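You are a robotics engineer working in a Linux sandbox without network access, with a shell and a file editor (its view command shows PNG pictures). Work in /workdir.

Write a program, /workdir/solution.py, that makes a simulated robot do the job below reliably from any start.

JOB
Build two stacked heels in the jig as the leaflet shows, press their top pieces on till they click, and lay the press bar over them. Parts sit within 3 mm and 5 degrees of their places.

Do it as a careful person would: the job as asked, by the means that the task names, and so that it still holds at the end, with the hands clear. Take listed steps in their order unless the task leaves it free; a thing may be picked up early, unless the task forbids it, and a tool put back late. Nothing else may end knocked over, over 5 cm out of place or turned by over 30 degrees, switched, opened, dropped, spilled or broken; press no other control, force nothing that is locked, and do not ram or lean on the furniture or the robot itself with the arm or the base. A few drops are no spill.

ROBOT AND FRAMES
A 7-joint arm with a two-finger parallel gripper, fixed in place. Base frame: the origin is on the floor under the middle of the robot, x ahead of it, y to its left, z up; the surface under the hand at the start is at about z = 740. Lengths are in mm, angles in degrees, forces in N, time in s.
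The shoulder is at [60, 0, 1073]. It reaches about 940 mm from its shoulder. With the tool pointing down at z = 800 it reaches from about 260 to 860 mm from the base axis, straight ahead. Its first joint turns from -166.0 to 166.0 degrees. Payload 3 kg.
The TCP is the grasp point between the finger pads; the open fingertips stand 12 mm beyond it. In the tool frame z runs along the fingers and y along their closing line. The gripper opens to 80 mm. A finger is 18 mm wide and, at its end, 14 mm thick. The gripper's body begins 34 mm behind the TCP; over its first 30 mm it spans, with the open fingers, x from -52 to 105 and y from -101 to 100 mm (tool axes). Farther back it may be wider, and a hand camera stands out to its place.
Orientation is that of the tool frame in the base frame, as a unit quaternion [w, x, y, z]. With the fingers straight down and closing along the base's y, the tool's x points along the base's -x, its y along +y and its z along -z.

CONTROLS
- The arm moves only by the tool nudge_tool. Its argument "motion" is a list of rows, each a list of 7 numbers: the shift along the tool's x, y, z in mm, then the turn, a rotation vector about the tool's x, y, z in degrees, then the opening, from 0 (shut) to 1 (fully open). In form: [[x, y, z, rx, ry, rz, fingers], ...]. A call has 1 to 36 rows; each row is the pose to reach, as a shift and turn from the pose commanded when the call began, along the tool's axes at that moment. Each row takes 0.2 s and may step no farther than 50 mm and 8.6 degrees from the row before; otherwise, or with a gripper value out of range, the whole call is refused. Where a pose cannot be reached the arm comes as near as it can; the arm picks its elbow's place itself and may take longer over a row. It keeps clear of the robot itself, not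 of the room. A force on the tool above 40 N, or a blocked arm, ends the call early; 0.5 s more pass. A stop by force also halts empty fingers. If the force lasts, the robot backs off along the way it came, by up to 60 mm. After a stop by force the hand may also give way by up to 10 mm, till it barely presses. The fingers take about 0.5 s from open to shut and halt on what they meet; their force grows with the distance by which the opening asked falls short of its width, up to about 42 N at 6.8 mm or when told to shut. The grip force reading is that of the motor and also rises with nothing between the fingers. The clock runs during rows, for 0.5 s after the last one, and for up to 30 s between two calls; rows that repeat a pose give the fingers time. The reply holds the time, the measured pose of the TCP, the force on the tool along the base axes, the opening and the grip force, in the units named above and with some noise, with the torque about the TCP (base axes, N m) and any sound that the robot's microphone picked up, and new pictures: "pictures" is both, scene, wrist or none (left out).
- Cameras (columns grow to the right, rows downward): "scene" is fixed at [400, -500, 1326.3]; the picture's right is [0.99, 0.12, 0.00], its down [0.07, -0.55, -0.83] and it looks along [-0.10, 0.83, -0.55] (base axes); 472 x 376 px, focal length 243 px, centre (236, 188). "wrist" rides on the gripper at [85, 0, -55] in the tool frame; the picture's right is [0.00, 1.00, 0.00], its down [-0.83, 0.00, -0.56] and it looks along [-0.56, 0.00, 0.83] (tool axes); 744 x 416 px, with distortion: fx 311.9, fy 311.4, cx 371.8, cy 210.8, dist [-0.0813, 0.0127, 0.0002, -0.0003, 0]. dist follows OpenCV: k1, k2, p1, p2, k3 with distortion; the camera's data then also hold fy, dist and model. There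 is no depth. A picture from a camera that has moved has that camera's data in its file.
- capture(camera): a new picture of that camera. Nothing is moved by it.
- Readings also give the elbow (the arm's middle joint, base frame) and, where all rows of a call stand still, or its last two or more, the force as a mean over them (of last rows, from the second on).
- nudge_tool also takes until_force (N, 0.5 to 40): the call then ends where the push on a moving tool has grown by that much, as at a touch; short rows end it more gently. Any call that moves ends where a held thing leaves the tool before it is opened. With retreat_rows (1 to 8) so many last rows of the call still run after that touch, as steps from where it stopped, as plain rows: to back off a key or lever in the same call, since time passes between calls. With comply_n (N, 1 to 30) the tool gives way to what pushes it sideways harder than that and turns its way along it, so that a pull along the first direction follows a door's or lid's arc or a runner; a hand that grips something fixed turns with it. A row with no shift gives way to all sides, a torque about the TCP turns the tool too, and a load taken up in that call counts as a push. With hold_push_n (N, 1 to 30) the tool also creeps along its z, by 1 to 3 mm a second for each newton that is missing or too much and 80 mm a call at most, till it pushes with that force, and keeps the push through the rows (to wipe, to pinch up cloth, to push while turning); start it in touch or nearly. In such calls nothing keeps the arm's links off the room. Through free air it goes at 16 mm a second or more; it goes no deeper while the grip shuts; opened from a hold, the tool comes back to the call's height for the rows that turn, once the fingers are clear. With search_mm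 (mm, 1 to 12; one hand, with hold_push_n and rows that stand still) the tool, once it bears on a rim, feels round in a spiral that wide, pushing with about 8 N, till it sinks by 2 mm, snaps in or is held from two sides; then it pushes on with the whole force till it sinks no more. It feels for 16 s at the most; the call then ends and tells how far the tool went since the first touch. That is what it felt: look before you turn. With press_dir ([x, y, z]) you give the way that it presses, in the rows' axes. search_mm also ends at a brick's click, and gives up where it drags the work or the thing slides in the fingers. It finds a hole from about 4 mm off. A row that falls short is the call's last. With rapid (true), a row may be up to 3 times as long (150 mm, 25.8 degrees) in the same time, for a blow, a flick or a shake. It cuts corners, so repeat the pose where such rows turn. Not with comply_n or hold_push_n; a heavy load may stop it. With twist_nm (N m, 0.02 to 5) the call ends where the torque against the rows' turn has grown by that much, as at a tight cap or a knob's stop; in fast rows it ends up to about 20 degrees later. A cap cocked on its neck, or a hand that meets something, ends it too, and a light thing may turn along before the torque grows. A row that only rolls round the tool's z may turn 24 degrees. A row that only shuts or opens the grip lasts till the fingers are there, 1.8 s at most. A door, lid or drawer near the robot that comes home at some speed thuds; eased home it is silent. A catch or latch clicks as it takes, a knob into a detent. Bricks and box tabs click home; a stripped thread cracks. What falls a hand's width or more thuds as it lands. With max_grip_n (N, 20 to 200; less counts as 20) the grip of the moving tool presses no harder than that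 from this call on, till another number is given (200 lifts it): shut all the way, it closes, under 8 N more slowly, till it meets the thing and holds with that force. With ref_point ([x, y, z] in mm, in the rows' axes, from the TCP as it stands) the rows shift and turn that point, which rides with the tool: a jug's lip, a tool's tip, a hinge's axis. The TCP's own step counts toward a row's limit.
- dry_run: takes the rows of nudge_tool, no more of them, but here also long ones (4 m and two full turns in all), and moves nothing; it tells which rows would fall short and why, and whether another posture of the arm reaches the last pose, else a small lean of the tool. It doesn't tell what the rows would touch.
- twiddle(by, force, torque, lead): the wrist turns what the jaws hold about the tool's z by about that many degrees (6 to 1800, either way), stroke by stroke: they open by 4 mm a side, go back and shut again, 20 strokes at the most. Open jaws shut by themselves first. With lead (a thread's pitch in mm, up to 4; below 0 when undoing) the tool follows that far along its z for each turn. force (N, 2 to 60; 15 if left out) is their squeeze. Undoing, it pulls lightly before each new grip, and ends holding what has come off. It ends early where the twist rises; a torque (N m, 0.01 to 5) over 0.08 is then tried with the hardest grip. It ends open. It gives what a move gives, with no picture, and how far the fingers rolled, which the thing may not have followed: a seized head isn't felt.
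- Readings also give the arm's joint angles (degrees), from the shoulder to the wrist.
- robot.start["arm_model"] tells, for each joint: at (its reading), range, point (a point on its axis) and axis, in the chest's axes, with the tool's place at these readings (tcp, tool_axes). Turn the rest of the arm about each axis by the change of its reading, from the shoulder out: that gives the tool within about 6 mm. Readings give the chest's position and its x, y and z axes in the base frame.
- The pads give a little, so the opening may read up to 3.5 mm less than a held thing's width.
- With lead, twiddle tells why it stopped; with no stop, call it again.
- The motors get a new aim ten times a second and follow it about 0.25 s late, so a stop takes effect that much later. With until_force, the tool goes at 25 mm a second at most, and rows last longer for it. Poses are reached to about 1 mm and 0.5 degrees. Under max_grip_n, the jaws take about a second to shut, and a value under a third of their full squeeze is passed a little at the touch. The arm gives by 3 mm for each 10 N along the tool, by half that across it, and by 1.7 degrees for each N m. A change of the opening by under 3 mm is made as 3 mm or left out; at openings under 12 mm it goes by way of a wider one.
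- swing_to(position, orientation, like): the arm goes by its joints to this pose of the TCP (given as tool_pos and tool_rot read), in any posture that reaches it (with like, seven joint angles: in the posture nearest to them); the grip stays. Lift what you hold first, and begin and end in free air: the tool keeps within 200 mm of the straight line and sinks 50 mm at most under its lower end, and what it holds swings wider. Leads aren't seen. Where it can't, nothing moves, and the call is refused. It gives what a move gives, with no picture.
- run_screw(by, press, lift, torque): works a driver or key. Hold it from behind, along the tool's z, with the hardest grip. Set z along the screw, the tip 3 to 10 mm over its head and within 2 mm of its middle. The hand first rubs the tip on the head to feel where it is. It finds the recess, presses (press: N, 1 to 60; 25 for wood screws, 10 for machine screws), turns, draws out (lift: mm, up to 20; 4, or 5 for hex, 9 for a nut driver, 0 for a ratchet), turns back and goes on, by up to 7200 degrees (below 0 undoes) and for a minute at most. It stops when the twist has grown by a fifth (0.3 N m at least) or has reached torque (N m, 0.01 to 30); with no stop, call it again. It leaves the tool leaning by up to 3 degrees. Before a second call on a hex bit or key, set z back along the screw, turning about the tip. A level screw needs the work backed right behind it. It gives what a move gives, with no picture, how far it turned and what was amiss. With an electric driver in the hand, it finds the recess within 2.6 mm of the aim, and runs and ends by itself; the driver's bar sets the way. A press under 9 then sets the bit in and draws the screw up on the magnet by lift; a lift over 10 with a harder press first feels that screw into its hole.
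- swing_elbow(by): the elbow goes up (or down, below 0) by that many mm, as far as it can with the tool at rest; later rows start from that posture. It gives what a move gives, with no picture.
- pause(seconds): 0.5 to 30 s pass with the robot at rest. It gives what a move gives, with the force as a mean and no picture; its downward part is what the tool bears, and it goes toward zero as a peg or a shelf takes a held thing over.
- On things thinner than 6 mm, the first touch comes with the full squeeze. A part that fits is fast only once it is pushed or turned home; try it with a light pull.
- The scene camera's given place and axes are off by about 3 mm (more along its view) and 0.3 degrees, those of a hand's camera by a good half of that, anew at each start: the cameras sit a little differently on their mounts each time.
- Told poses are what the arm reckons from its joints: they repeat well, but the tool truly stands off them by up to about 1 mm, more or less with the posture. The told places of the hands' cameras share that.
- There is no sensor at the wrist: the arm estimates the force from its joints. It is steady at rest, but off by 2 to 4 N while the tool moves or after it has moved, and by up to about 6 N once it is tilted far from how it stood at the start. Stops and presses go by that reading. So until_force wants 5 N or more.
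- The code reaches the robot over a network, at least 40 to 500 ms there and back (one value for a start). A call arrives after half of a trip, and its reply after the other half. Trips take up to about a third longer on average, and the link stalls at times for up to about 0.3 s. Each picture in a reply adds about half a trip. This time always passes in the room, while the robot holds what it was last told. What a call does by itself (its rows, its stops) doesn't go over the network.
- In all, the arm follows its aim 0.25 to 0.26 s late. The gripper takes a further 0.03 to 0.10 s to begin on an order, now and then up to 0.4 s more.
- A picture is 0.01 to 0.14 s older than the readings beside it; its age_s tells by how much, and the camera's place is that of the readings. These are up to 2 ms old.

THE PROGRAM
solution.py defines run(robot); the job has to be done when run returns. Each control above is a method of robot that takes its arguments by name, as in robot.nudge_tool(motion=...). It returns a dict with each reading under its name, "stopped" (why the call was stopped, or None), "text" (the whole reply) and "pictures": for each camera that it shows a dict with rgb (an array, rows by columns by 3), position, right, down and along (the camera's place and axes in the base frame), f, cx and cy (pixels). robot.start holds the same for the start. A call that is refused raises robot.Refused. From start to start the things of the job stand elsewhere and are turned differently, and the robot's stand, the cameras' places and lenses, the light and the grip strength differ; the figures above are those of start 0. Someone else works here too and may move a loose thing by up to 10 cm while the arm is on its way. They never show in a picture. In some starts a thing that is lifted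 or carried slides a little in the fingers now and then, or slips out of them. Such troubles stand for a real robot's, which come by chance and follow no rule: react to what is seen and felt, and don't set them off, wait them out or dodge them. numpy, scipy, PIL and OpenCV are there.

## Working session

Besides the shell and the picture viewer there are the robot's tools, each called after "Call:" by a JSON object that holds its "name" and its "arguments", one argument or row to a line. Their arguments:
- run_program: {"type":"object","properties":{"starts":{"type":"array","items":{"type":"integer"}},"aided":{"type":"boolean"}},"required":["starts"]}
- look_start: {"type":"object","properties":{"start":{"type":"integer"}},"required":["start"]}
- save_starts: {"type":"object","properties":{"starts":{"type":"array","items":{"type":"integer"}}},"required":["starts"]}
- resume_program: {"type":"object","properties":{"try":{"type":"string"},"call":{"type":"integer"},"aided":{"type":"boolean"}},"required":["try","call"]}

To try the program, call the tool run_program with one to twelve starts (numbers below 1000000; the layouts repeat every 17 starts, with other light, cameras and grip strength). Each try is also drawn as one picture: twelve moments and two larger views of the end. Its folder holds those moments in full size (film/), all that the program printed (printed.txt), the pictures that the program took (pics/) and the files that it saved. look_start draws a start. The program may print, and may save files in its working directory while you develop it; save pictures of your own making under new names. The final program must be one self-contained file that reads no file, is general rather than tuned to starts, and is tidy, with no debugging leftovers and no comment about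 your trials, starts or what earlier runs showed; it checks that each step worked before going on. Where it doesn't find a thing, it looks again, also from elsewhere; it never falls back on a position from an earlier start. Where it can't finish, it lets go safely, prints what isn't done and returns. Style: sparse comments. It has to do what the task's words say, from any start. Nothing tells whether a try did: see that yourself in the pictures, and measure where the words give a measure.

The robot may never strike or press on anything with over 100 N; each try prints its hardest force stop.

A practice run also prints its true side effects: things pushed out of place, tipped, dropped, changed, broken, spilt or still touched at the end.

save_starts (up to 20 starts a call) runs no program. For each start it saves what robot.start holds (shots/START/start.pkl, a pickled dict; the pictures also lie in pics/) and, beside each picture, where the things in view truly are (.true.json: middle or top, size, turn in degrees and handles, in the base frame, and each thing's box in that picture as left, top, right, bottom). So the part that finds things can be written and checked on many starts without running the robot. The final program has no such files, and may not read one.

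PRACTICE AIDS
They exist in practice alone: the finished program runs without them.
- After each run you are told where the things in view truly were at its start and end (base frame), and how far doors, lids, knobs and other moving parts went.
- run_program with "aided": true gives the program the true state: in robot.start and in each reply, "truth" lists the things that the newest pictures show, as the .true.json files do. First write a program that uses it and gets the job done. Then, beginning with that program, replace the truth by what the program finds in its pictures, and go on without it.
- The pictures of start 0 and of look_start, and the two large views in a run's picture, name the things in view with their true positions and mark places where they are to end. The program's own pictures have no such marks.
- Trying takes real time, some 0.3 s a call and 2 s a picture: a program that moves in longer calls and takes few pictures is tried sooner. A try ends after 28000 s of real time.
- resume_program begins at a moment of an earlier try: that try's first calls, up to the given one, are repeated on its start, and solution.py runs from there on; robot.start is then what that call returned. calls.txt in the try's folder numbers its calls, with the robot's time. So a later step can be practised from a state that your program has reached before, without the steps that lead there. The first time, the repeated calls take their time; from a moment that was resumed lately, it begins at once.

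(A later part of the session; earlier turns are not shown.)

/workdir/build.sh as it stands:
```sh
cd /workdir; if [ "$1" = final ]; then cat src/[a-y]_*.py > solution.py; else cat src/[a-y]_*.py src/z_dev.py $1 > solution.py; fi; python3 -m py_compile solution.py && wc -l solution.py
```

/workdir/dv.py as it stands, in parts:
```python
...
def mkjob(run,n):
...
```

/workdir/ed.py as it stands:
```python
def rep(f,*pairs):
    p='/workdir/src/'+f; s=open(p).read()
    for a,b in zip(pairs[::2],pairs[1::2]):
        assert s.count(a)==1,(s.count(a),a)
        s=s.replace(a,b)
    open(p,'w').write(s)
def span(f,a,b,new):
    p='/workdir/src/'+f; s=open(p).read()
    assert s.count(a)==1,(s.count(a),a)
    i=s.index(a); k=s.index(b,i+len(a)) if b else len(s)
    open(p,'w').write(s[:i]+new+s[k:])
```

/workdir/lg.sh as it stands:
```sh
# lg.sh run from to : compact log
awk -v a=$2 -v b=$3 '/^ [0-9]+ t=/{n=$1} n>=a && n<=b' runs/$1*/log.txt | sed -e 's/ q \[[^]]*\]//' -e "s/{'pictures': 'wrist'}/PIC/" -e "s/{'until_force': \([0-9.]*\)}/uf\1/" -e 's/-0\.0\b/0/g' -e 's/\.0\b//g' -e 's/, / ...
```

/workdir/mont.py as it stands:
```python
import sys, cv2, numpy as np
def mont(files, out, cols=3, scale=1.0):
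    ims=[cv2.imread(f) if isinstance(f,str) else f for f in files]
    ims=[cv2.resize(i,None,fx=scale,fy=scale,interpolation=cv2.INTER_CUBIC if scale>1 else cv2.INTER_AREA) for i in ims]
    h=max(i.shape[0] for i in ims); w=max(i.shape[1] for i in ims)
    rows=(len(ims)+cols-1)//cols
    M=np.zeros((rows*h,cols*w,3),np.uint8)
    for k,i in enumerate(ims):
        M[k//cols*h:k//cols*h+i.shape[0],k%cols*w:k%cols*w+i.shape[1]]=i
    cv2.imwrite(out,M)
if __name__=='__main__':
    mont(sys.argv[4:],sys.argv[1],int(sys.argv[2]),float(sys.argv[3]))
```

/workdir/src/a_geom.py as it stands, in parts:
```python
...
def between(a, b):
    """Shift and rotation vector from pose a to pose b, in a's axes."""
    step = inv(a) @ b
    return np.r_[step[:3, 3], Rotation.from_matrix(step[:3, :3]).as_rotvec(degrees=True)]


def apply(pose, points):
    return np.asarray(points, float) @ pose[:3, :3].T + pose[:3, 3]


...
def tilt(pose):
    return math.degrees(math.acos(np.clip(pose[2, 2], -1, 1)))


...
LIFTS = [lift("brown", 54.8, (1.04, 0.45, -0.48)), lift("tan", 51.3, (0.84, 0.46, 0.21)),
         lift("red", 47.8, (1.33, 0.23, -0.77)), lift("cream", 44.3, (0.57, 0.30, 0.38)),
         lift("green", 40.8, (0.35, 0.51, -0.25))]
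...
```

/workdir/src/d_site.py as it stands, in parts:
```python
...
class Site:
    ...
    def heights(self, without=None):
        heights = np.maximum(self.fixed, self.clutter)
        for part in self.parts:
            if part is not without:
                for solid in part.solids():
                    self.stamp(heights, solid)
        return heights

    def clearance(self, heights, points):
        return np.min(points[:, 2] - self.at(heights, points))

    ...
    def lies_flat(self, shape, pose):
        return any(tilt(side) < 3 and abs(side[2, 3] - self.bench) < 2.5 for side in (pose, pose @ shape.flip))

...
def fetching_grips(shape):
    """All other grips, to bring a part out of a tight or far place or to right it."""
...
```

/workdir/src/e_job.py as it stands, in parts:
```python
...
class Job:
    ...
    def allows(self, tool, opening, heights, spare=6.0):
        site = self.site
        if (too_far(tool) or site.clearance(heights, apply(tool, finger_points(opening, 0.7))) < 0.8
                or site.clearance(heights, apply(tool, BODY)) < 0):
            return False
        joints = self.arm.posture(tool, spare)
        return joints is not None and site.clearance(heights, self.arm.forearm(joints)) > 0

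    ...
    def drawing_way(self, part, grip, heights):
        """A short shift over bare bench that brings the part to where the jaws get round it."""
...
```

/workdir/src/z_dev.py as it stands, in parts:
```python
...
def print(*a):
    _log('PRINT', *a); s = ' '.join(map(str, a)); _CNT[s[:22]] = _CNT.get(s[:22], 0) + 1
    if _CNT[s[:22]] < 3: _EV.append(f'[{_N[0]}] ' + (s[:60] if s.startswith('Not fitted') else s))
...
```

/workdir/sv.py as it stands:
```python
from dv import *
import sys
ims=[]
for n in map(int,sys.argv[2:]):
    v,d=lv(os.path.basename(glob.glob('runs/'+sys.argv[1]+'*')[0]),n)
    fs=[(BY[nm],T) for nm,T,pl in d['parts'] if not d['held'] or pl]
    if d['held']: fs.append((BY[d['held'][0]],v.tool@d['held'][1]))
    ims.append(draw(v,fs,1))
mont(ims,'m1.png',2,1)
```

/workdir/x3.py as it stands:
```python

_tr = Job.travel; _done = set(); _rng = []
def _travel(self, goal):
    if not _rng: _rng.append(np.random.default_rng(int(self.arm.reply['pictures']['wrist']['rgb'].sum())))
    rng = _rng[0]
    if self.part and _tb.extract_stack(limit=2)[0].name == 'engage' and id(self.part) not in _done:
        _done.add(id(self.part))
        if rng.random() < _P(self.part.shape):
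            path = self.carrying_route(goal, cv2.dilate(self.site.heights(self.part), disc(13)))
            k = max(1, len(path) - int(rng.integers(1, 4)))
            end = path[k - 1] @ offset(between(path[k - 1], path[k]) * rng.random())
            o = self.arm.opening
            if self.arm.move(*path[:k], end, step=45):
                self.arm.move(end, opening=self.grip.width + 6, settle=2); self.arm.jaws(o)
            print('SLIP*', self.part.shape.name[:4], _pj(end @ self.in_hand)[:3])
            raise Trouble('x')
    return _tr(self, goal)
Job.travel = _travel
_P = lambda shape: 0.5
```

```bash
cd /workdir && ls runs/022_start6/*.pkl | sed 's/.*v0*//;s/w.pkl//' | tr '\n' ' ' ; sh lg.sh 022_start6 334 425 | cut -c1-170 | grep -v PIC | head -90
```

```text
2 4 6 9 11 13 15 17 19 21 25 27 29 31 33 36 38 40 42 44 57 59 61 63 65 67 70 78 85 89 102 104 106 108 110 112 114 127 134 143 145 158 161 163 165 167 170 172 185 192 200 202 214 222 230 232 239 249 253 266 268 270 272 279 287 295 302 310 313 325 341 343 345 347 349 351 354 358 360 362 364 366 368 371 374 376 378 380 382 384 386 389 391 393 395 397 399 402 406 408 410 412 414 416 419 422 424 426 428 430 432 434 437 439 441 443 445 447 450 454 456 458 460 462 464 468 472 474 476 478 480 482 485 488 490 492 494 496 498 500  334 4x[0 0 0 0 0 0 0.5] -> [585.9 -58.9 846.9] F [-0.1 1.5 1] g 37.2 
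PRINT SLIP* red [58 -7 92]
 335 4x[0 0 0 0 0 0 0.5] -> [585.9 -58.9 846.9] F [-0.2 1.4 1] g 37.2 
 336 4x[0 0 0 0 0 0 0.7] -> [585.9 -58.9 846.9] F [-0.1 1.4 1] g 58.3 
 337 2x[0 0.1 -20 0 0 0 0.7] -> [585.6 -58.8 866.7] F [-0.2 1.2 1.1] g 58.3 
 338 14x[-73.5 -34.1 -83.3 11.8 15.6 -73.8 1] -> [551.7 -132.9 950] F [0 0.9 1.6] g 80 
 339 swing_to {'position': [551.7 -132.9 950] 'orientation': [-0.156 0.133 0.978 0.024] 'like': [-3.0860831238895052 13.024882897929842 -12.700000000000003 118.9610524324
 340 swing_to {'position': [551.7 -132.9 950] 'orientation': [-0.156 0.133 0.978 0.024] 'like': [-15.258503836316631 12.115610752643889 0 119.05402360937568 0.41530973950
 truth heel lift 48 [106.79 -27.32 26.45] yaw -100 tilt 27 [750 785]
 342 5x[71.8 66.5 24 3 -0.2 -8.5 1] -> [496.6 -48 950.4] F [-0.2 0.4 0.2] g 80 
 344 5x[-70 77.9 -22.7 2.9 -0.2 -8.4 1] -> [579.3 20.4 950.6] F [0.5 1.5 1.2] g 80 
 truth heel lift 48 [-58.18 6.82 47.45] yaw -1 tilt 0 [784 793]
 346 16x[10 -63.8 71.6 -13.7 -14.1 88.5 1] -> [550.3 -44.7 884.7] F [0.1 0.7 1.5] g 80 
 348 14x[-59.8 -60.2 4.4 -0.3 -0.1 -89.8 1] -> [493.2 -108.4 880.9] F [0.4 0.4 1] g 80 
 350 14x[-60.7 -59.2 0.3 -0.1 0.1 -90.3 1] -> [556.4 -163.6 881] F [-0.2 0.6 2] g 80 
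 truth heel lift 48 [106.79 -27.32 26.45] yaw -100 tilt 27 [750 785]
 352 14x[-58.9 -60.3 0.4 0.1 -0.3 -89.8 1] -> [613.8 -101.6 881.1] F [-1.8 -0.1 1.4] g 80 
 353 swing_to {'position': [613.8 -101.6 881.1] 'orientation': [0 1 0.028 0.002] 'like': [-10.409639996437186 18.532793926653262 0 124.8148906765988 0.0783676280119483 36
 truth heel lift 48 [106.79 -27.32 26.45] yaw -100 tilt 27 [750 785]
INSPECT = (([104.42 -31.86 30. ]) True [99 -26 26 -100 27] True) (25.6s)
PRINT stray [99 -26 26 -100 27]
SEARCH = None (41.2s)
PRINT trouble: the hand cannot get at the red lift
 355 2x[0.1 0 -20 0 0 0 1] -> [613.8 -101.6 901.1] F [-1.1 0.6 -0.2] g 80 
 356 32x[-102.3 71.1 -49.4 24.7 5 -153.9 1] -> [515.1 -178.3 950.2] F [1.2 0.9 0] g 80 
 357 swing_to {'position': [515.1 -178.3 950.2] 'orientation': [-0.154 0.182 0.971 0.026] 'like': [-21.28504332524036 8.854764954656746 0 123.61810800338824 -0.3697227722
 359 5x[70.8 66.4 22.4 2.4 0 -8.3 1] -> [470.2 -89.4 950.2] F [0.1 0 0.3] g 80 
 361 5x[-68.6 78.3 -22.6 2.6 0 -8.9 1] -> [558.6 -28.6 950.7] F [-0.4 -0.9 0.2] g 80 
 363 16x[-29.5 -20.4 74.7 -13.1 -14.8 83 1] -> [561.6 -49.2 870.1] F [-1.1 0.7 0.9] g 80 
 truth heel lift 48 [106.79 -27.32 26.45] yaw -100 tilt 27 [750 785]
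 365 14x[-60 -60.9 4.9 0.4 0 -89.8 1] -> [503.3 -112.4 865.1] F [0.4 1.2 0.9] g 80 
 truth heel lift 48 [106.79 -27.32 26.45] yaw -100 tilt 27 [750 785]
 367 14x[-60.2 -59.2 0.3 0.2 -0.4 -90.2 1] -> [566.2 -168.6 864.2] F [-1.5 0.5 1.7] g 80 
 369 14x[-59.7 -59.9 0.6 0 0 -89.9 1] -> [623 -105.9 864.4] F [-0.5 0.3 0.5] g 80 
 370 swing_to {'position': [623 -105.9 864.4] 'orientation': [0.001 1 0.025 0] 'like': [-19.799999999999997 22.955706637305436 9.140432016126333 122.35316565653366 -6.427
INSPECT = (([108.62 -21.89 14. ]) True [99 -26 26 -100 27] True) (27.2s)
PRINT stray [99 -26 26 -100 27]
SEARCH = None (43.8s)
PRINT trouble: the hand cannot get at the red lift
 372 2x[0 0 -20 0 0 0 1] -> [622.9 -105.8 884.4] F [-0.4 2.1 1.3] g 80 
 373 32x[-111.1 67.4 -65.5 24.5 5.4 -154.3 1] -> [515.5 -178.2 950] F [-0.4 0.2 0.4] g 80 
 375 5x[71.8 66.3 23.5 2.8 -0.2 -8.3 1] -> [468.8 -89.1 949.1] F [-0.6 -0.5 0.3] g 80 
 377 5x[-70 77.9 -23.3 2.6 0.2 -8.6 1] -> [557.9 -28.8 950.5] F [-1.7 0.9 1.2] g 80 
 379 16x[-28.5 -19.4 75.1 -13.3 -14.5 83 1] -> [560.6 -48.6 869.7] F [-0.3 1.9 0.7] g 80 
 truth heel lift 48 [106.79 -27.32 26.45] yaw -100 tilt 27 [750 785]
 381 14x[-60 -60.5 4.9 0 -0.1 -89.7 1] -> [502.8 -111.5 865] F [-0.6 1.4 0.4] g 80 
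 truth heel lift 48 [106.79 -27.32 26.45] yaw -100 tilt 27 [750 785]
 383 14x[-60.9 -59.8 -0.2 0.4 0.2 -90.3 1] -> [566.5 -168.6 864.6] F [-1.3 0.9 0.6] g 80 
 385 14x[-59.8 -59.6 0 0 -0.3 -90 1] -> [622.5 -106.5 864.9] F [0 -0.1 1.1] g 80 
INSPECT = (([108.67 -22.01 14. ]) True [99 -26 26 -99 27] True) (23.5s)
PRINT stray [99 -26 26 -99 27]
SEARCH = None (38.5s)
PRINT trouble: the hand cannot get at the red lift
 387 2x[0 0 -20 0 0 0 1] -> [622.8 -105.6 885.3] F [0.1 -0.4 1.6] g 80 
 388 32x[-111.4 67 -64.7 24.4 5.2 -154.1 1] -> [515.3 -178.1 949.8] F [0 0.7 0.9] g 80 
 390 5x[71.9 65.4 22.7 2.5 0 -8.6 1] -> [468.7 -90.4 949.5] F [1.1 0.3 -0.6] g 80 
 392 5x[-70.5 79.3 -22 3 0.2 -8.6 1] -> [558.4 -28.7 950.1] F [0.3 -0.1 1.5] g 80 
 394 16x[-28.1 -19.7 74.7 -13.4 -14.7 83 1] -> [560 -48.2 870.2] F [-0.8 0.4 1.5] g 80 
 truth heel lift 48 [106.79 -27.32 26.45] yaw -100 tilt 27 [750 785]
 396 14x[-60.3 -59.9 5 0.3 0.1 -89.9 1] -> [503.1 -111.5 865.1] F [0.2 1.7 1.2] g 80 
 truth heel lift 48 [106.79 -27.32 26.45] yaw -100 tilt 27 [750 785]
 398 14x[-60.1 -60.2 -0.2 0.5 0 -90.2 1] -> [566.5 -169.2 864.6] F [-0.5 1.7 0.9] g 80 
 400 14x[-60.3 -59.8 -0.5 0.4 -0.1 -89.9 1] -> [623.3 -106 864.9] F [-1 0.5 1] g 80 
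 401 swing_to {'position': [623.3 -106 864.9] 'orientation': [-0.001 1 0.025 0.003] 'like': [-13.200000000000003 21.973819199999156 2.4888372358072317 122.69588331418514 
INSPECT = (([108.67 -22.1 14. ]) True [99 -26 26 -100 27] True) (28.3s)
PRINT stray [99 -26 26 -100 27]
SEARCH = None (44.9s)
PRINT trouble: the hand cannot get at the red lift
 403 2x[0 0 -20 0 0 0 1] -> [622.8 -106.1 885] F [-1.6 0.3 1] g 80 
 404 32x[-110.9 66.6 -65.3 24.7 5.3 -154 1] -> [515.3 -178.3 949.6] F [-0.3 0.9 1.8] g 80 
 405 swing_to {'position': [515.3 -178.3 949.6] 'orientation': [-0.153 0.182 0.971 0.031] 'like': [-21.455369817441817 8.933495760860657 0 123.6105789633957 0.20646874544
 407 5x[71.9 65.8 22.9 2.9 0.1 -8.4 1] -> [468.6 -89.9 950.2] F [0 -0.3 0.8] g 80 
 409 5x[-70.6 78.6 -22.6 2.9 0.1 -8.6 1] -> [558.5 -28.5 950.1] F [-0.9 -0.3 1.3] g 80 
 411 16x[-28.2 -20.1 74.7 -13.1 -14.8 83.1 1] -> [560.9 -48.7 870.2] F [-0.8 -0.5 0.6] g 80 
 truth heel lift 48 [106.79 -27.32 26.45] yaw -100 tilt 27 [750 785]
 413 14x[-59.8 -60.5 5.6 -0.1 -0.1 -89.8 1] -> [503.3 -112 865.2] F [0.4 0.9 0.5] g 80 
 truth heel lift 48 [106.79 -27.32 26.45] yaw -100 tilt 27 [750 785]
 415 14x[-60.6 -59.3 1 -0.3 0.3 -90.3 1] -> [566.4 -168.1 864.3] F [-0.8 -0.5 2.1] g 80 
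 417 14x[-58.9 -60 -0.7 0.5 -0.1 -89.8 1] -> [623.9 -106.5 864.7] F [-0.9 1.1 0.7] g 80 
 418 swing_to {'position': [623.9 -106.5 864.7] 'orientation': [-0.002 1 0.026 0] 'like': [-19.799999999999997 23.059088596618288 9.04652212268067 122.07310304690897 -5.8
INSPECT = (([108.62 -21.92 14. ]) True [99 -26 26 -99 27] True) (29.1s)
PRINT stray [99 -26 26 -99 27]
SEARCH = None (43.6s)
PRINT trouble: the hand cannot get at the red lift
 420 2x[0 0 -20 0 0 0 1] -> [623.9 -106.3 884.9] F [0.1 0.9 1.5] g 80 
 421 32x[-112.3 66 -65 24.2 5.1 -154.1 1] -> [514.9 -178.8 949.6] F [-0.6 0.5 1.1] g 80 
 423 5x[71.9 66.5 22.8 2.9 0 -8.5 1] -> [468.9 -89.6 950.3] F [0.5 -0.9 1.4] g 80 
 425 5x[-70.5 78.4 -22.4 2.8 0.2 -8.8 1] -> [557.2 -28.7 950.7] F [-0.1 0 1.1] g 80 
```

```bash
cd /workdir && python3 sv.py 022_start6 364 366 368 371
```

```text
(no output)
```

View /workdir/m1.png

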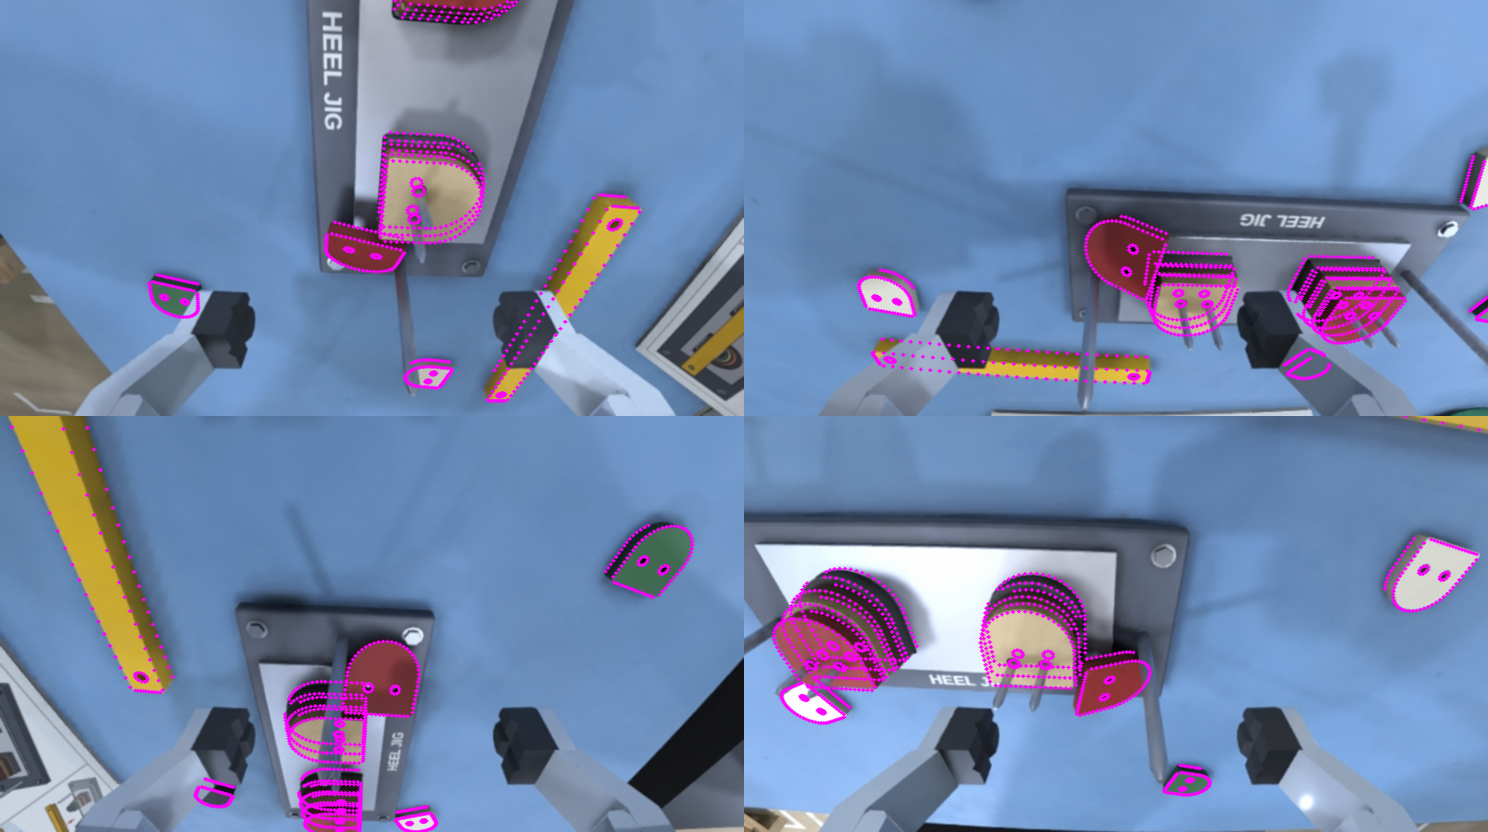

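```bash
cd /workdir && cp -r src src_v2 && python3 -c "
from ed import *
rep('e_job.py','for step in steps[1:] if site.lies_flat(shape, part.pose) else ():','for step in steps[1:]:')
" && cat > t9.py <<'E'
from dv import *
j=mkjob('022_start6',374)
part=[p for p in j.site.parts if p.shape is LIFTS[2] and not p.placed][0]
H=j.site.heights(part)
print(between(j.site.jig,part.pose), j.site.clearance(H,apply(part.pose,part.shape.filled)))
t=time.time()
ok=[g for g in fetching_grips(part.shape) if j.allows(part.pose@g.tool,g.opening,H)]
print(len(ok),time.time()-t)
for g in ok[:5]:
    t=time.time(); w=j.drawing_way(part,g,H); print(g.width,g.cost,180-tilt(part.pose@g.tool),None if w is None else j.site.jig[:3,:3].T@w[:3,3],time.time()-t)
E
python3 t9.py
```

```text
[ 98.69 -26.29  25.93 -13.87  26.95 -96.09] -9.481315506271699
27 0.5374755859375
0 166.6 41.253340113284054 [ -30.1  -119.97    0.  ] 0.07155704498291016
0 170.2 46.90213803698663 [ -30.1  -119.97    0.  ] 0.07459425926208496
0 173.2 51.657222806699224 [ -30.1  -119.97    0.  ] 0.06955528259277344
0 176.2 56.443317621912826 [ -30.1  -119.97    0.  ] 0.06976628303527832
0 179.2 61.252421094051996 [ -30.1  -119.97    0.  ] 0.07051873207092285
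```

```bash
cd /workdir && sh build.sh x3.py
```

```text
1423 solution.py
```

Call:
{"name": "run_program", "arguments": {
  "starts": [6,8,9,10,11,12],
  "aided": true
}}

```text
start 6: the program ran to its end; ended at 1202 s after 502 calls; force stops 0; side effects: none; picture: runs/023_start6/film.png
truly, at the start (base frame, mm): heel seat middle [512.0, 445.0, 773.0], turned -97.0 degrees; heel lift middle [616.0, 402.0, 744.0], turned 140.0 degrees; heel lift middle [705.0, 187.0, 744.0], turned -55.0 degrees; heel lift middle [377.0, 177.0, 744.0], turned 1.0 degrees; heel lift middle [494.0, 156.0, 744.0], turned 24.0 degrees; heel lift middle [632.0, 274.0, 744.0], turned -12.0 degrees; heel seat middle [400.0, -291.0, 773.0], turned 36.0 degrees; heel lift middle [455.0, 19.0, 744.0], turned -146.0 degrees; heel lift middle [539.0, -557.0, 744.0], turned -98.0 degrees; heel lift middle [505.0, -197.0, 744.0], turned 127.0 degrees; heel lift middle [635.0, -306.0, 744.0], turned 80.0 degrees; heel lift middle [393.0, -192.0, 744.0], turned 166.0 degrees; press bar middle [732.0, -210.0, 748.0], turned -92.0 degrees; top piece middle [742.0, 388.0, 745.0], turned -34.0 degrees; top piece middle [732.0, 108.0, 745.0], turned -27.0 degrees
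truly, at the end (base frame, mm): heel seat middle [597.0, 58.0, 785.0], turned -91.0 degrees; heel lift middle [595.0, 58.0, 770.0], turned 89.0 degrees; heel lift middle [594.0, 59.0, 779.0], turned -90.0 degrees; heel lift middle [592.0, 59.0, 788.0], turned -90.0 degrees; heel lift middle [494.0, 156.0, 744.0], turned 24.0 degrees; heel lift middle [632.0, 274.0, 744.0], turned -12.0 degrees; heel seat middle [597.0, -58.0, 785.0], turned -90.0 degrees; heel lift middle [596.0, -59.0, 770.0], turned -90.0 degrees; heel lift middle [594.0, -58.0, 779.0], turned 90.0 degrees; heel lift middle [558.0, -115.0, 760.0], turned 161.0 degrees; heel lift middle [635.0, -306.0, 744.0], turned 80.0 degrees; heel lift middle [393.0, -192.0, 744.0], turned 166.0 degrees; press bar middle [732.0, -210.0, 748.0], turned -92.0 degrees; top piece middle [732.0, 109.0, 745.0], turned -26.0 degrees; leaflet middle [951.0, -45.0, 873.0], turned -87.0 degrees
[52] SLIP* heel [-69,-17,60] [71] stray [-67,-16,17,2,0] [99] SLIP* heel [70,-19,60] [116] stray [68,-24,17,1,0] [146] SLIP* brow [-83,56,87] [165] stray [-98,144,12,-96,19] [256] SLIP* tan  [73,-30,92] [339] SLIP* red  [58,-7,92] [358] stray [108,-25,15,-109,8] [358] !hand cannot get at the red lift [375] stray [108,-25,16,-109,8] [375] !hand cannot get at the red lift [390] stray [108,-25,16,-109,8] [421] stray [108,-25,15,-109,8] [501] Stopped: the hand cannot get at the red lift. [502] Not fitted: right red lift,left cream lift,right cream lif clicks 0 cpu 125s

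start 8: the program ran to its end; ended at 1583 s after 702 calls; force stops 0; side effects: none; picture: runs/023_start8/film.png
truly, at the start (base frame, mm): heel seat middle [523.0, 384.0, 773.0], turned -107.0 degrees; heel lift middle [644.0, 152.0, 744.0], turned -179.0 degrees; heel lift middle [489.0, 243.0, 744.0], turned -85.0 degrees; heel lift middle [423.0, 90.0, 744.0], turned -148.0 degrees; heel lift middle [700.0, 270.0, 744.0], turned -96.0 degrees; heel lift middle [784.0, -62.0, 744.0], turned -72.0 degrees; heel seat middle [760.0, -323.0, 773.0], turned -137.0 degrees; heel lift middle [586.0, -328.0, 744.0], turned 102.0 degrees; heel lift middle [418.0, -585.0, 744.0], turned -95.0 degrees; heel lift middle [652.0, -469.0, 744.0], turned -164.0 degrees; heel lift middle [509.0, -561.0, 744.0], turned -154.0 degrees; heel lift middle [768.0, -510.0, 744.0], turned -23.0 degrees; press bar middle [684.0, -170.0, 748.0], turned -90.0 degrees; top piece middle [611.0, 62.0, 745.0], turned -81.0 degrees; top piece middle [574.0, -473.0, 745.0], turned -168.0 degrees
truly, at the end (base frame, mm): heel seat middle [596.0, -92.0, 785.0], turned -90.0 degrees; heel lift middle [594.0, -91.0, 770.0], turned 89.0 degrees; heel lift middle [593.0, -91.0, 779.0], turned 90.0 degrees; heel lift middle [592.0, -92.0, 788.0], turned -90.0 degrees; heel lift middle [590.0, -92.0, 797.0], turned -90.0 degrees; heel lift middle [588.0, -91.0, 806.0], turned 90.0 degrees; heel seat middle [596.0, -208.0, 785.0], turned -90.0 degrees; heel lift middle [594.0, -208.0, 770.0], turned -90.0 degrees; heel lift middle [594.0, -208.0, 779.0], turned 90.0 degrees; heel lift middle [592.0, -208.0, 788.0], turned -90.0 degrees; heel lift middle [590.0, -208.0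, 797.0], turned -90.0 degrees; heel lift middle [587.0, -208.0, 806.0], turned -88.0 degrees; press bar middle [585.0, -150.0, 830.0], turned -90.0 degrees; top piece middle [586.0, -92.0, 817.0], turned -89.0 degrees; top piece middle [586.0, -208.0, 817.0], turned -90.0 degrees; leaflet middle [943.0, -141.0, 873.0], turned -95.0 degrees
[51] SLIP* heel [-63,8,60] [70] stray [-71,8,16,-2,6] [80] SLIP heel seat [ -78. -127.   96.] [140] SLIP* heel [58,0,60] [159] nospot [171] nospot [180] stray [58,0,12,0,0] [191] SLIP* brow [-92,48,88] [209] stray [-162,29,6,4,15] [279] SLIP* tan  [-93,-65,90] [315] SLIP* tan  [90,-68,89] [384] SLIP* red  [59,13,92] [402] stray [70,54,19,-2,26] [444] SLIP* crea [-58,1,92] [461] stray [-58,0,52,-1,0] [505] SLIP* gree [-61,35,90] [524] stray [-71,84,15,-157,8] [582] slide gree [1,0,-2,0,0,0] [633] SLIP* top  [94,-61,87] [662] DRAW [684] SLIP* pres [0,0,130] [701] stray [0,-1,81,0,0] [702] OK clicks 2 cpu 149s

start 9: the program ran to its end; ended at 1347 s after 585 calls; force stops 0; side effects: none; picture: runs/023_start9/film.png
truly, at the start (base frame, mm): heel seat middle [296.0, 752.0, 773.0], turned 14.0 degrees; heel lift middle [477.0, 668.0, 744.0], turned -72.0 degrees; heel lift middle [230.0, 601.0, 744.0], turned -39.0 degrees; heel lift middle [314.0, 392.0, 744.0], turned 57.0 degrees; heel lift middle [383.0, 450.0, 744.0], turned 129.0 degrees; heel seat middle [414.0, 340.0, 773.0], turned 153.0 degrees; heel lift middle [788.0, 349.0, 744.0], turned 17.0 degrees; heel lift middle [899.0, -35.0, 744.0], turned 85.0 degrees; heel lift middle [852.0, 164.0, 744.0], turned 80.0 degrees; heel lift middle [860.0, 275.0, 744.0], turned 113.0 degrees; heel lift middle [620.0, 137.0, 744.0], turned 173.0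 degrees; press bar middle [643.0, 507.0, 748.0], turned -46.0 degrees; top piece middle [800.0, 54.0, 745.0], turned 46.0 degrees
truly, at the end (base frame, mm): heel seat middle [523.0, 464.0, 785.0], turned -46.0 degrees; heel lift middle [521.0, 463.0, 770.0], turned -45.0 degrees; heel lift middle [520.0, 461.0, 779.0], turned -45.0 degrees; heel lift middle [519.0, 460.0, 788.0], turned -45.0 degrees; heel lift middle [518.0, 458.0, 797.0], turned -45.0 degrees; heel lift middle [516.0, 457.0, 806.0], turned -46.0 degrees; heel seat middle [605.0, 381.0, 785.0], turned -45.0 degrees; heel lift middle [604.0, 381.0, 770.0], turned -44.0 degrees; heel lift middle [603.0, 379.0, 779.0], turned -45.0 degrees; heel lift middle [602.0, 377.0, 788.0], turned -45.0 degrees; heel lift middle [601.0, 376.0, 797.0], turned -45.0 degrees; heel lift middle [599.0, 375.0, 806.0], turned -45.0 degrees; press bar middle [555.0, 413.0, 830.0], turned -45.0 degrees; top piece middle [515.0, 456.0, 817.0], turned -46.0 degrees; top piece middle [598.0, 374.0, 817.0], turned -45.0 degrees; leaflet middle [768.0, 667.0, 873.0], turned -48.0 degrees
[133] SLIP* tan  [-58,-42,91] [151] stray [-81,-89,4,-11,15] [202] SLIP* tan  [60,-33,92] [273] SLIP* red  [82,-79,88] [364] SLIP* crea [67,-27,92] [460] SLIP* top  [-59,-2,92] [479] stray [-58,0,72,0,1] [479] PRESS [496] SLIP* top  [64,-8,92] [514] stray [65,-13,72,-3,20] [553] SLIP* pres [0,0,130] [572] nospot [584] stray [0,-1,81,0,0] [585] OK clicks 2 cpu 113s

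start 10: the program ran to its end; ended at 1467 s after 722 calls; force stops 0; side effects: none; picture: runs/023_start10/film.png
truly, at the start (base frame, mm): heel seat middle [149.0, 774.0, 773.0], turned -100.0 degrees; heel lift middle [441.0, 681.0, 744.0], turned -125.0 degrees; heel lift middle [296.0, 529.0, 744.0], turned 26.0 degrees; heel lift middle [372.0, 291.0, 744.0], turned -71.0 degrees; heel lift middle [220.0, 466.0, 744.0], turned 132.0 degrees; heel lift middle [641.0, 404.0, 744.0], turned -76.0 degrees; heel seat middle [891.0, 111.0, 773.0], turned 17.0 degrees; heel lift middle [683.0, 306.0, 744.0], turned 71.0 degrees; heel lift middle [755.0, 173.0, 744.0], turned 159.0 degrees; heel lift middle [800.0, 31.0, 744.0], turned 81.0 degrees; heel lift middle [451.0, 217.0, 744.0], turned 58.0 degrees; heel lift middle [560.0, 106.0, 744.0], turned -112.0 degrees; press bar middle [610.0, 541.0, 748.0], turned -43.0 degrees; top piece middle [322.0, 721.0, 745.0], turned 64.0 degrees; top piece middle [684.0, 136.0, 745.0], turned 29.0 degrees
truly, at the end (base frame, mm): heel seat middle [452.0, 463.0, 785.0], turned -45.0 degrees; heel lift middle [451.0, 463.0, 770.0], turned 136.0 degrees; heel lift middle [450.0, 462.0, 779.0], turned -44.0 degrees; heel lift middle [448.0, 460.0, 788.0], turned -45.0 degrees; heel lift middle [448.0, 459.0, 797.0], turned -44.0 degrees; heel lift middle [446.0, 457.0, 806.0], turned -45.0 degrees; heel seat middle [534.0, 381.0, 785.0], turned -44.0 degrees; heel lift middle [533.0, 381.0, 770.0], turned 136.0 degrees; heel lift middle [532.0, 379.0, 779.0], turned -44.0 degrees; heel lift middle [530.0, 378.0, 788.0], turned 135.0 degrees; heel lift middle [530.0, 376.0, 797.0], turned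 -45.0 degrees; heel lift middle [528.0, 375.0, 806.0], turned -43.0 degrees; press bar middle [485.0, 414.0, 830.0], turned -45.0 degrees; top piece middle [445.0, 456.0, 817.0], turned -44.0 degrees; top piece middle [527.0, 374.0, 817.0], turned -44.0 degrees; leaflet middle [788.0, 606.0, 873.0], turned -57.0 degrees
[75] SLIP* heel [77,20,60] [93] stray [78,18,17,0,0] [132] SLIP* brow [-66,10,93] [198] SLIP* brow [81,27,92] [218] stray [121,70,14,93,11] [239] slide brow [-2,0,-1,0,-1,0] [259] SLIP* tan  [-71,-39,91] [280] stray [-96,-74,7,-11,18] [301] SLIP tan lift [ -94. -122.   35.] [373] SLIP* red  [105,54,84] [392] stray [112,107,8,158,0] [442] SLIP cream lift [-88. -76. 101.] [573] SLIP* top  [-78,64,87] [632] stray [-287,-8,18,-25,90] [704] SLIP* pres [0,0,130] [721] stray [0,0,81,0,0] [722] OK clicks 2 cpu 111s

start 11: the program ran to its end; ended at 2078 s after 812 calls; force stops 0; side effects: none; picture: runs/023_start11/film.png
truly, at the start (base frame, mm): heel seat middle [349.0, 713.0, 773.0], turned 79.0 degrees; heel lift middle [116.0, 557.0, 744.0], turned 123.0 degrees; heel lift middle [481.0, 666.0, 744.0], turned 137.0 degrees; heel lift middle [230.0, 497.0, 744.0], turned 1.0 degrees; heel lift middle [245.0, 741.0, 744.0], turned 16.0 degrees; heel lift middle [298.0, 431.0, 744.0], turned 175.0 degrees; heel seat middle [421.0, 198.0, 773.0], turned 46.0 degrees; heel lift middle [622.0, 352.0, 744.0], turned -31.0 degrees; heel lift middle [560.0, 277.0, 744.0], turned 1.0 degrees; heel lift middle [811.0, 239.0, 744.0], turned 51.0 degrees; heel lift middle [839.0, 390.0, 744.0], turned 35.0 degrees; heel lift middle [641.0, 34.0, 744.0], turned 141.0 degrees; press bar middle [621.0, 465.0, 748.0], turned 132.0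 degrees; top piece middle [199.0, 645.0, 745.0], turned 81.0 degrees; top piece middle [697.0, 295.0, 745.0], turned 14.0 degrees
truly, at the end (base frame, mm): heel seat middle [417.0, 499.0, 785.0], turned -45.0 degrees; heel lift middle [415.0, 498.0, 770.0], turned -45.0 degrees; heel lift middle [414.0, 497.0, 779.0], turned -45.0 degrees; heel lift middle [413.0, 496.0, 788.0], turned -45.0 degrees; heel lift middle [411.0, 494.0, 797.0], turned 135.0 degrees; heel lift middle [410.0, 493.0, 806.0], turned 134.0 degrees; heel seat middle [498.0, 417.0, 785.0], turned -44.0 degrees; heel lift middle [497.0, 416.0, 770.0], turned -46.0 degrees; heel lift middle [496.0, 414.0, 779.0], turned -45.0 degrees; heel lift middle [495.0, 412.0, 788.0], turned -45.0 degrees; heel lift middle [493.0, 412.0, 797.0], turned -45.0 degrees; heel lift middle [492.0, 410.0, 806.0], turned -45.0 degrees; press bar middle [449.0, 449.0, 830.0], turned 135.0 degrees; top piece middle [409.0, 492.0, 817.0], turned -45.0 degrees; top piece middle [491.0, 409.0, 817.0], turned -44.0 degrees; leaflet middle [648.0, 761.0, 873.0], turned -49.0 degrees
[46] SLIP* heel [-104,45,60] [65] stray [-107,41,17,9,9] [108] SLIP* heel [58,-35,60] [126] stray [61,-37,17,3,0] [207] !jaws missed the tan lift [271] SLIP* tan  [65,-2,123] [291] stray [95,141,15,72,0] [321] SLIP* red  [-45,-61,90] [376] SLIP* crea [-75,56,88] [463] SLIP* gree [-60,-5,90] [481] stray [-151,-157,21,66,90] [562] SLIP* top  [74,19,94] [581] stray [102,27,18,5,21] [583] DRAW [605] nospot [618] nospot [672] stray [127,30,31,166,92] [721] stray [288,1,19,-78,87] [773] SLIP* pres [18,19,130] [812] OK clicks 2 cpu 149s

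start 12: the program ran to its end; ended at 1564 s after 663 calls; force stops 0; side effects: none; picture: runs/023_start12/film.png
truly, at the start (base frame, mm): heel seat middle [143.0, 599.0, 773.0], turned -179.0 degrees; heel lift middle [183.0, 482.0, 744.0], turned -123.0 degrees; heel lift middle [235.0, 802.0, 744.0], turned 159.0 degrees; heel lift middle [307.0, 714.0, 744.0], turned 178.0 degrees; heel lift middle [444.0, 551.0, 744.0], turned 137.0 degrees; heel lift middle [345.0, 423.0, 744.0], turned -172.0 degrees; heel seat middle [796.0, -44.0, 773.0], turned 175.0 degrees; heel lift middle [493.0, 255.0, 744.0], turned 16.0 degrees; heel lift middle [673.0, 199.0, 744.0], turned -76.0 degrees; heel lift middle [873.0, 199.0, 744.0], turned 21.0 degrees; heel lift middle [801.0, 131.0, 744.0], turned 160.0 degrees; heel lift middle [818.0, 258.0, 744.0], turned 34.0 degrees; press bar middle [693.0, 489.0, 748.0], turned -26.0 degrees; top piece middle [367.0, 786.0, 745.0], turned 177.0 degrees; top piece middle [734.0, 267.0, 745.0], turned 152.0 degrees
truly, at the end (base frame, mm): heel seat middle [522.0, 463.0, 785.0], turned -44.0 degrees; heel lift middle [521.0, 462.0, 770.0], turned -45.0 degrees; heel lift middle [520.0, 461.0, 779.0], turned -44.0 degrees; heel lift middle [519.0, 459.0, 788.0], turned -44.0 degrees; heel lift middle [517.0, 458.0, 797.0], turned 136.0 degrees; heel lift middle [517.0, 457.0, 806.0], turned 136.0 degrees; heel seat middle [605.0, 382.0, 785.0], turned -44.0 degrees; heel lift middle [604.0, 381.0, 770.0], turned -44.0 degrees; heel lift middle [603.0, 379.0, 779.0], turned -44.0 degrees; heel lift middle [602.0, 378.0, 788.0], turned -44.0 degrees; heel lift middle [601.0, 377.0, 797.0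], turned -44.0 degrees; heel lift middle [599.0, 376.0, 806.0], turned 136.0 degrees; press bar middle [555.0, 413.0, 830.0], turned -45.0 degrees; top piece middle [515.0, 456.0, 817.0], turned -44.0 degrees; top piece middle [598.0, 374.0, 817.0], turned -45.0 degrees; leaflet middle [842.0, 609.0, 873.0], turned -41.0 degrees
[136] slide tan  [3,0,-3,0,0,-1] [155] SLIP* tan  [81,-78,88] [263] SLIP* crea [-103,1,123] [312] SLIP* crea [69,-25,92] [358] SLIP* gree [-58,-70,82] [406] SLIP* gree [62,-5,92] [424] stray [64,-14,80,-171,90] [481] SLIP* top  [-95,-59,87] [500] stray [-96,-62,10,-1,34] [544] SLIP* top  [78,-29,92] [562] stray [7,-148,18,23,90] [618] SLIP* pres [-23,74,94] [630] DRAW [663] OK clicks 2 cpu 72s
```

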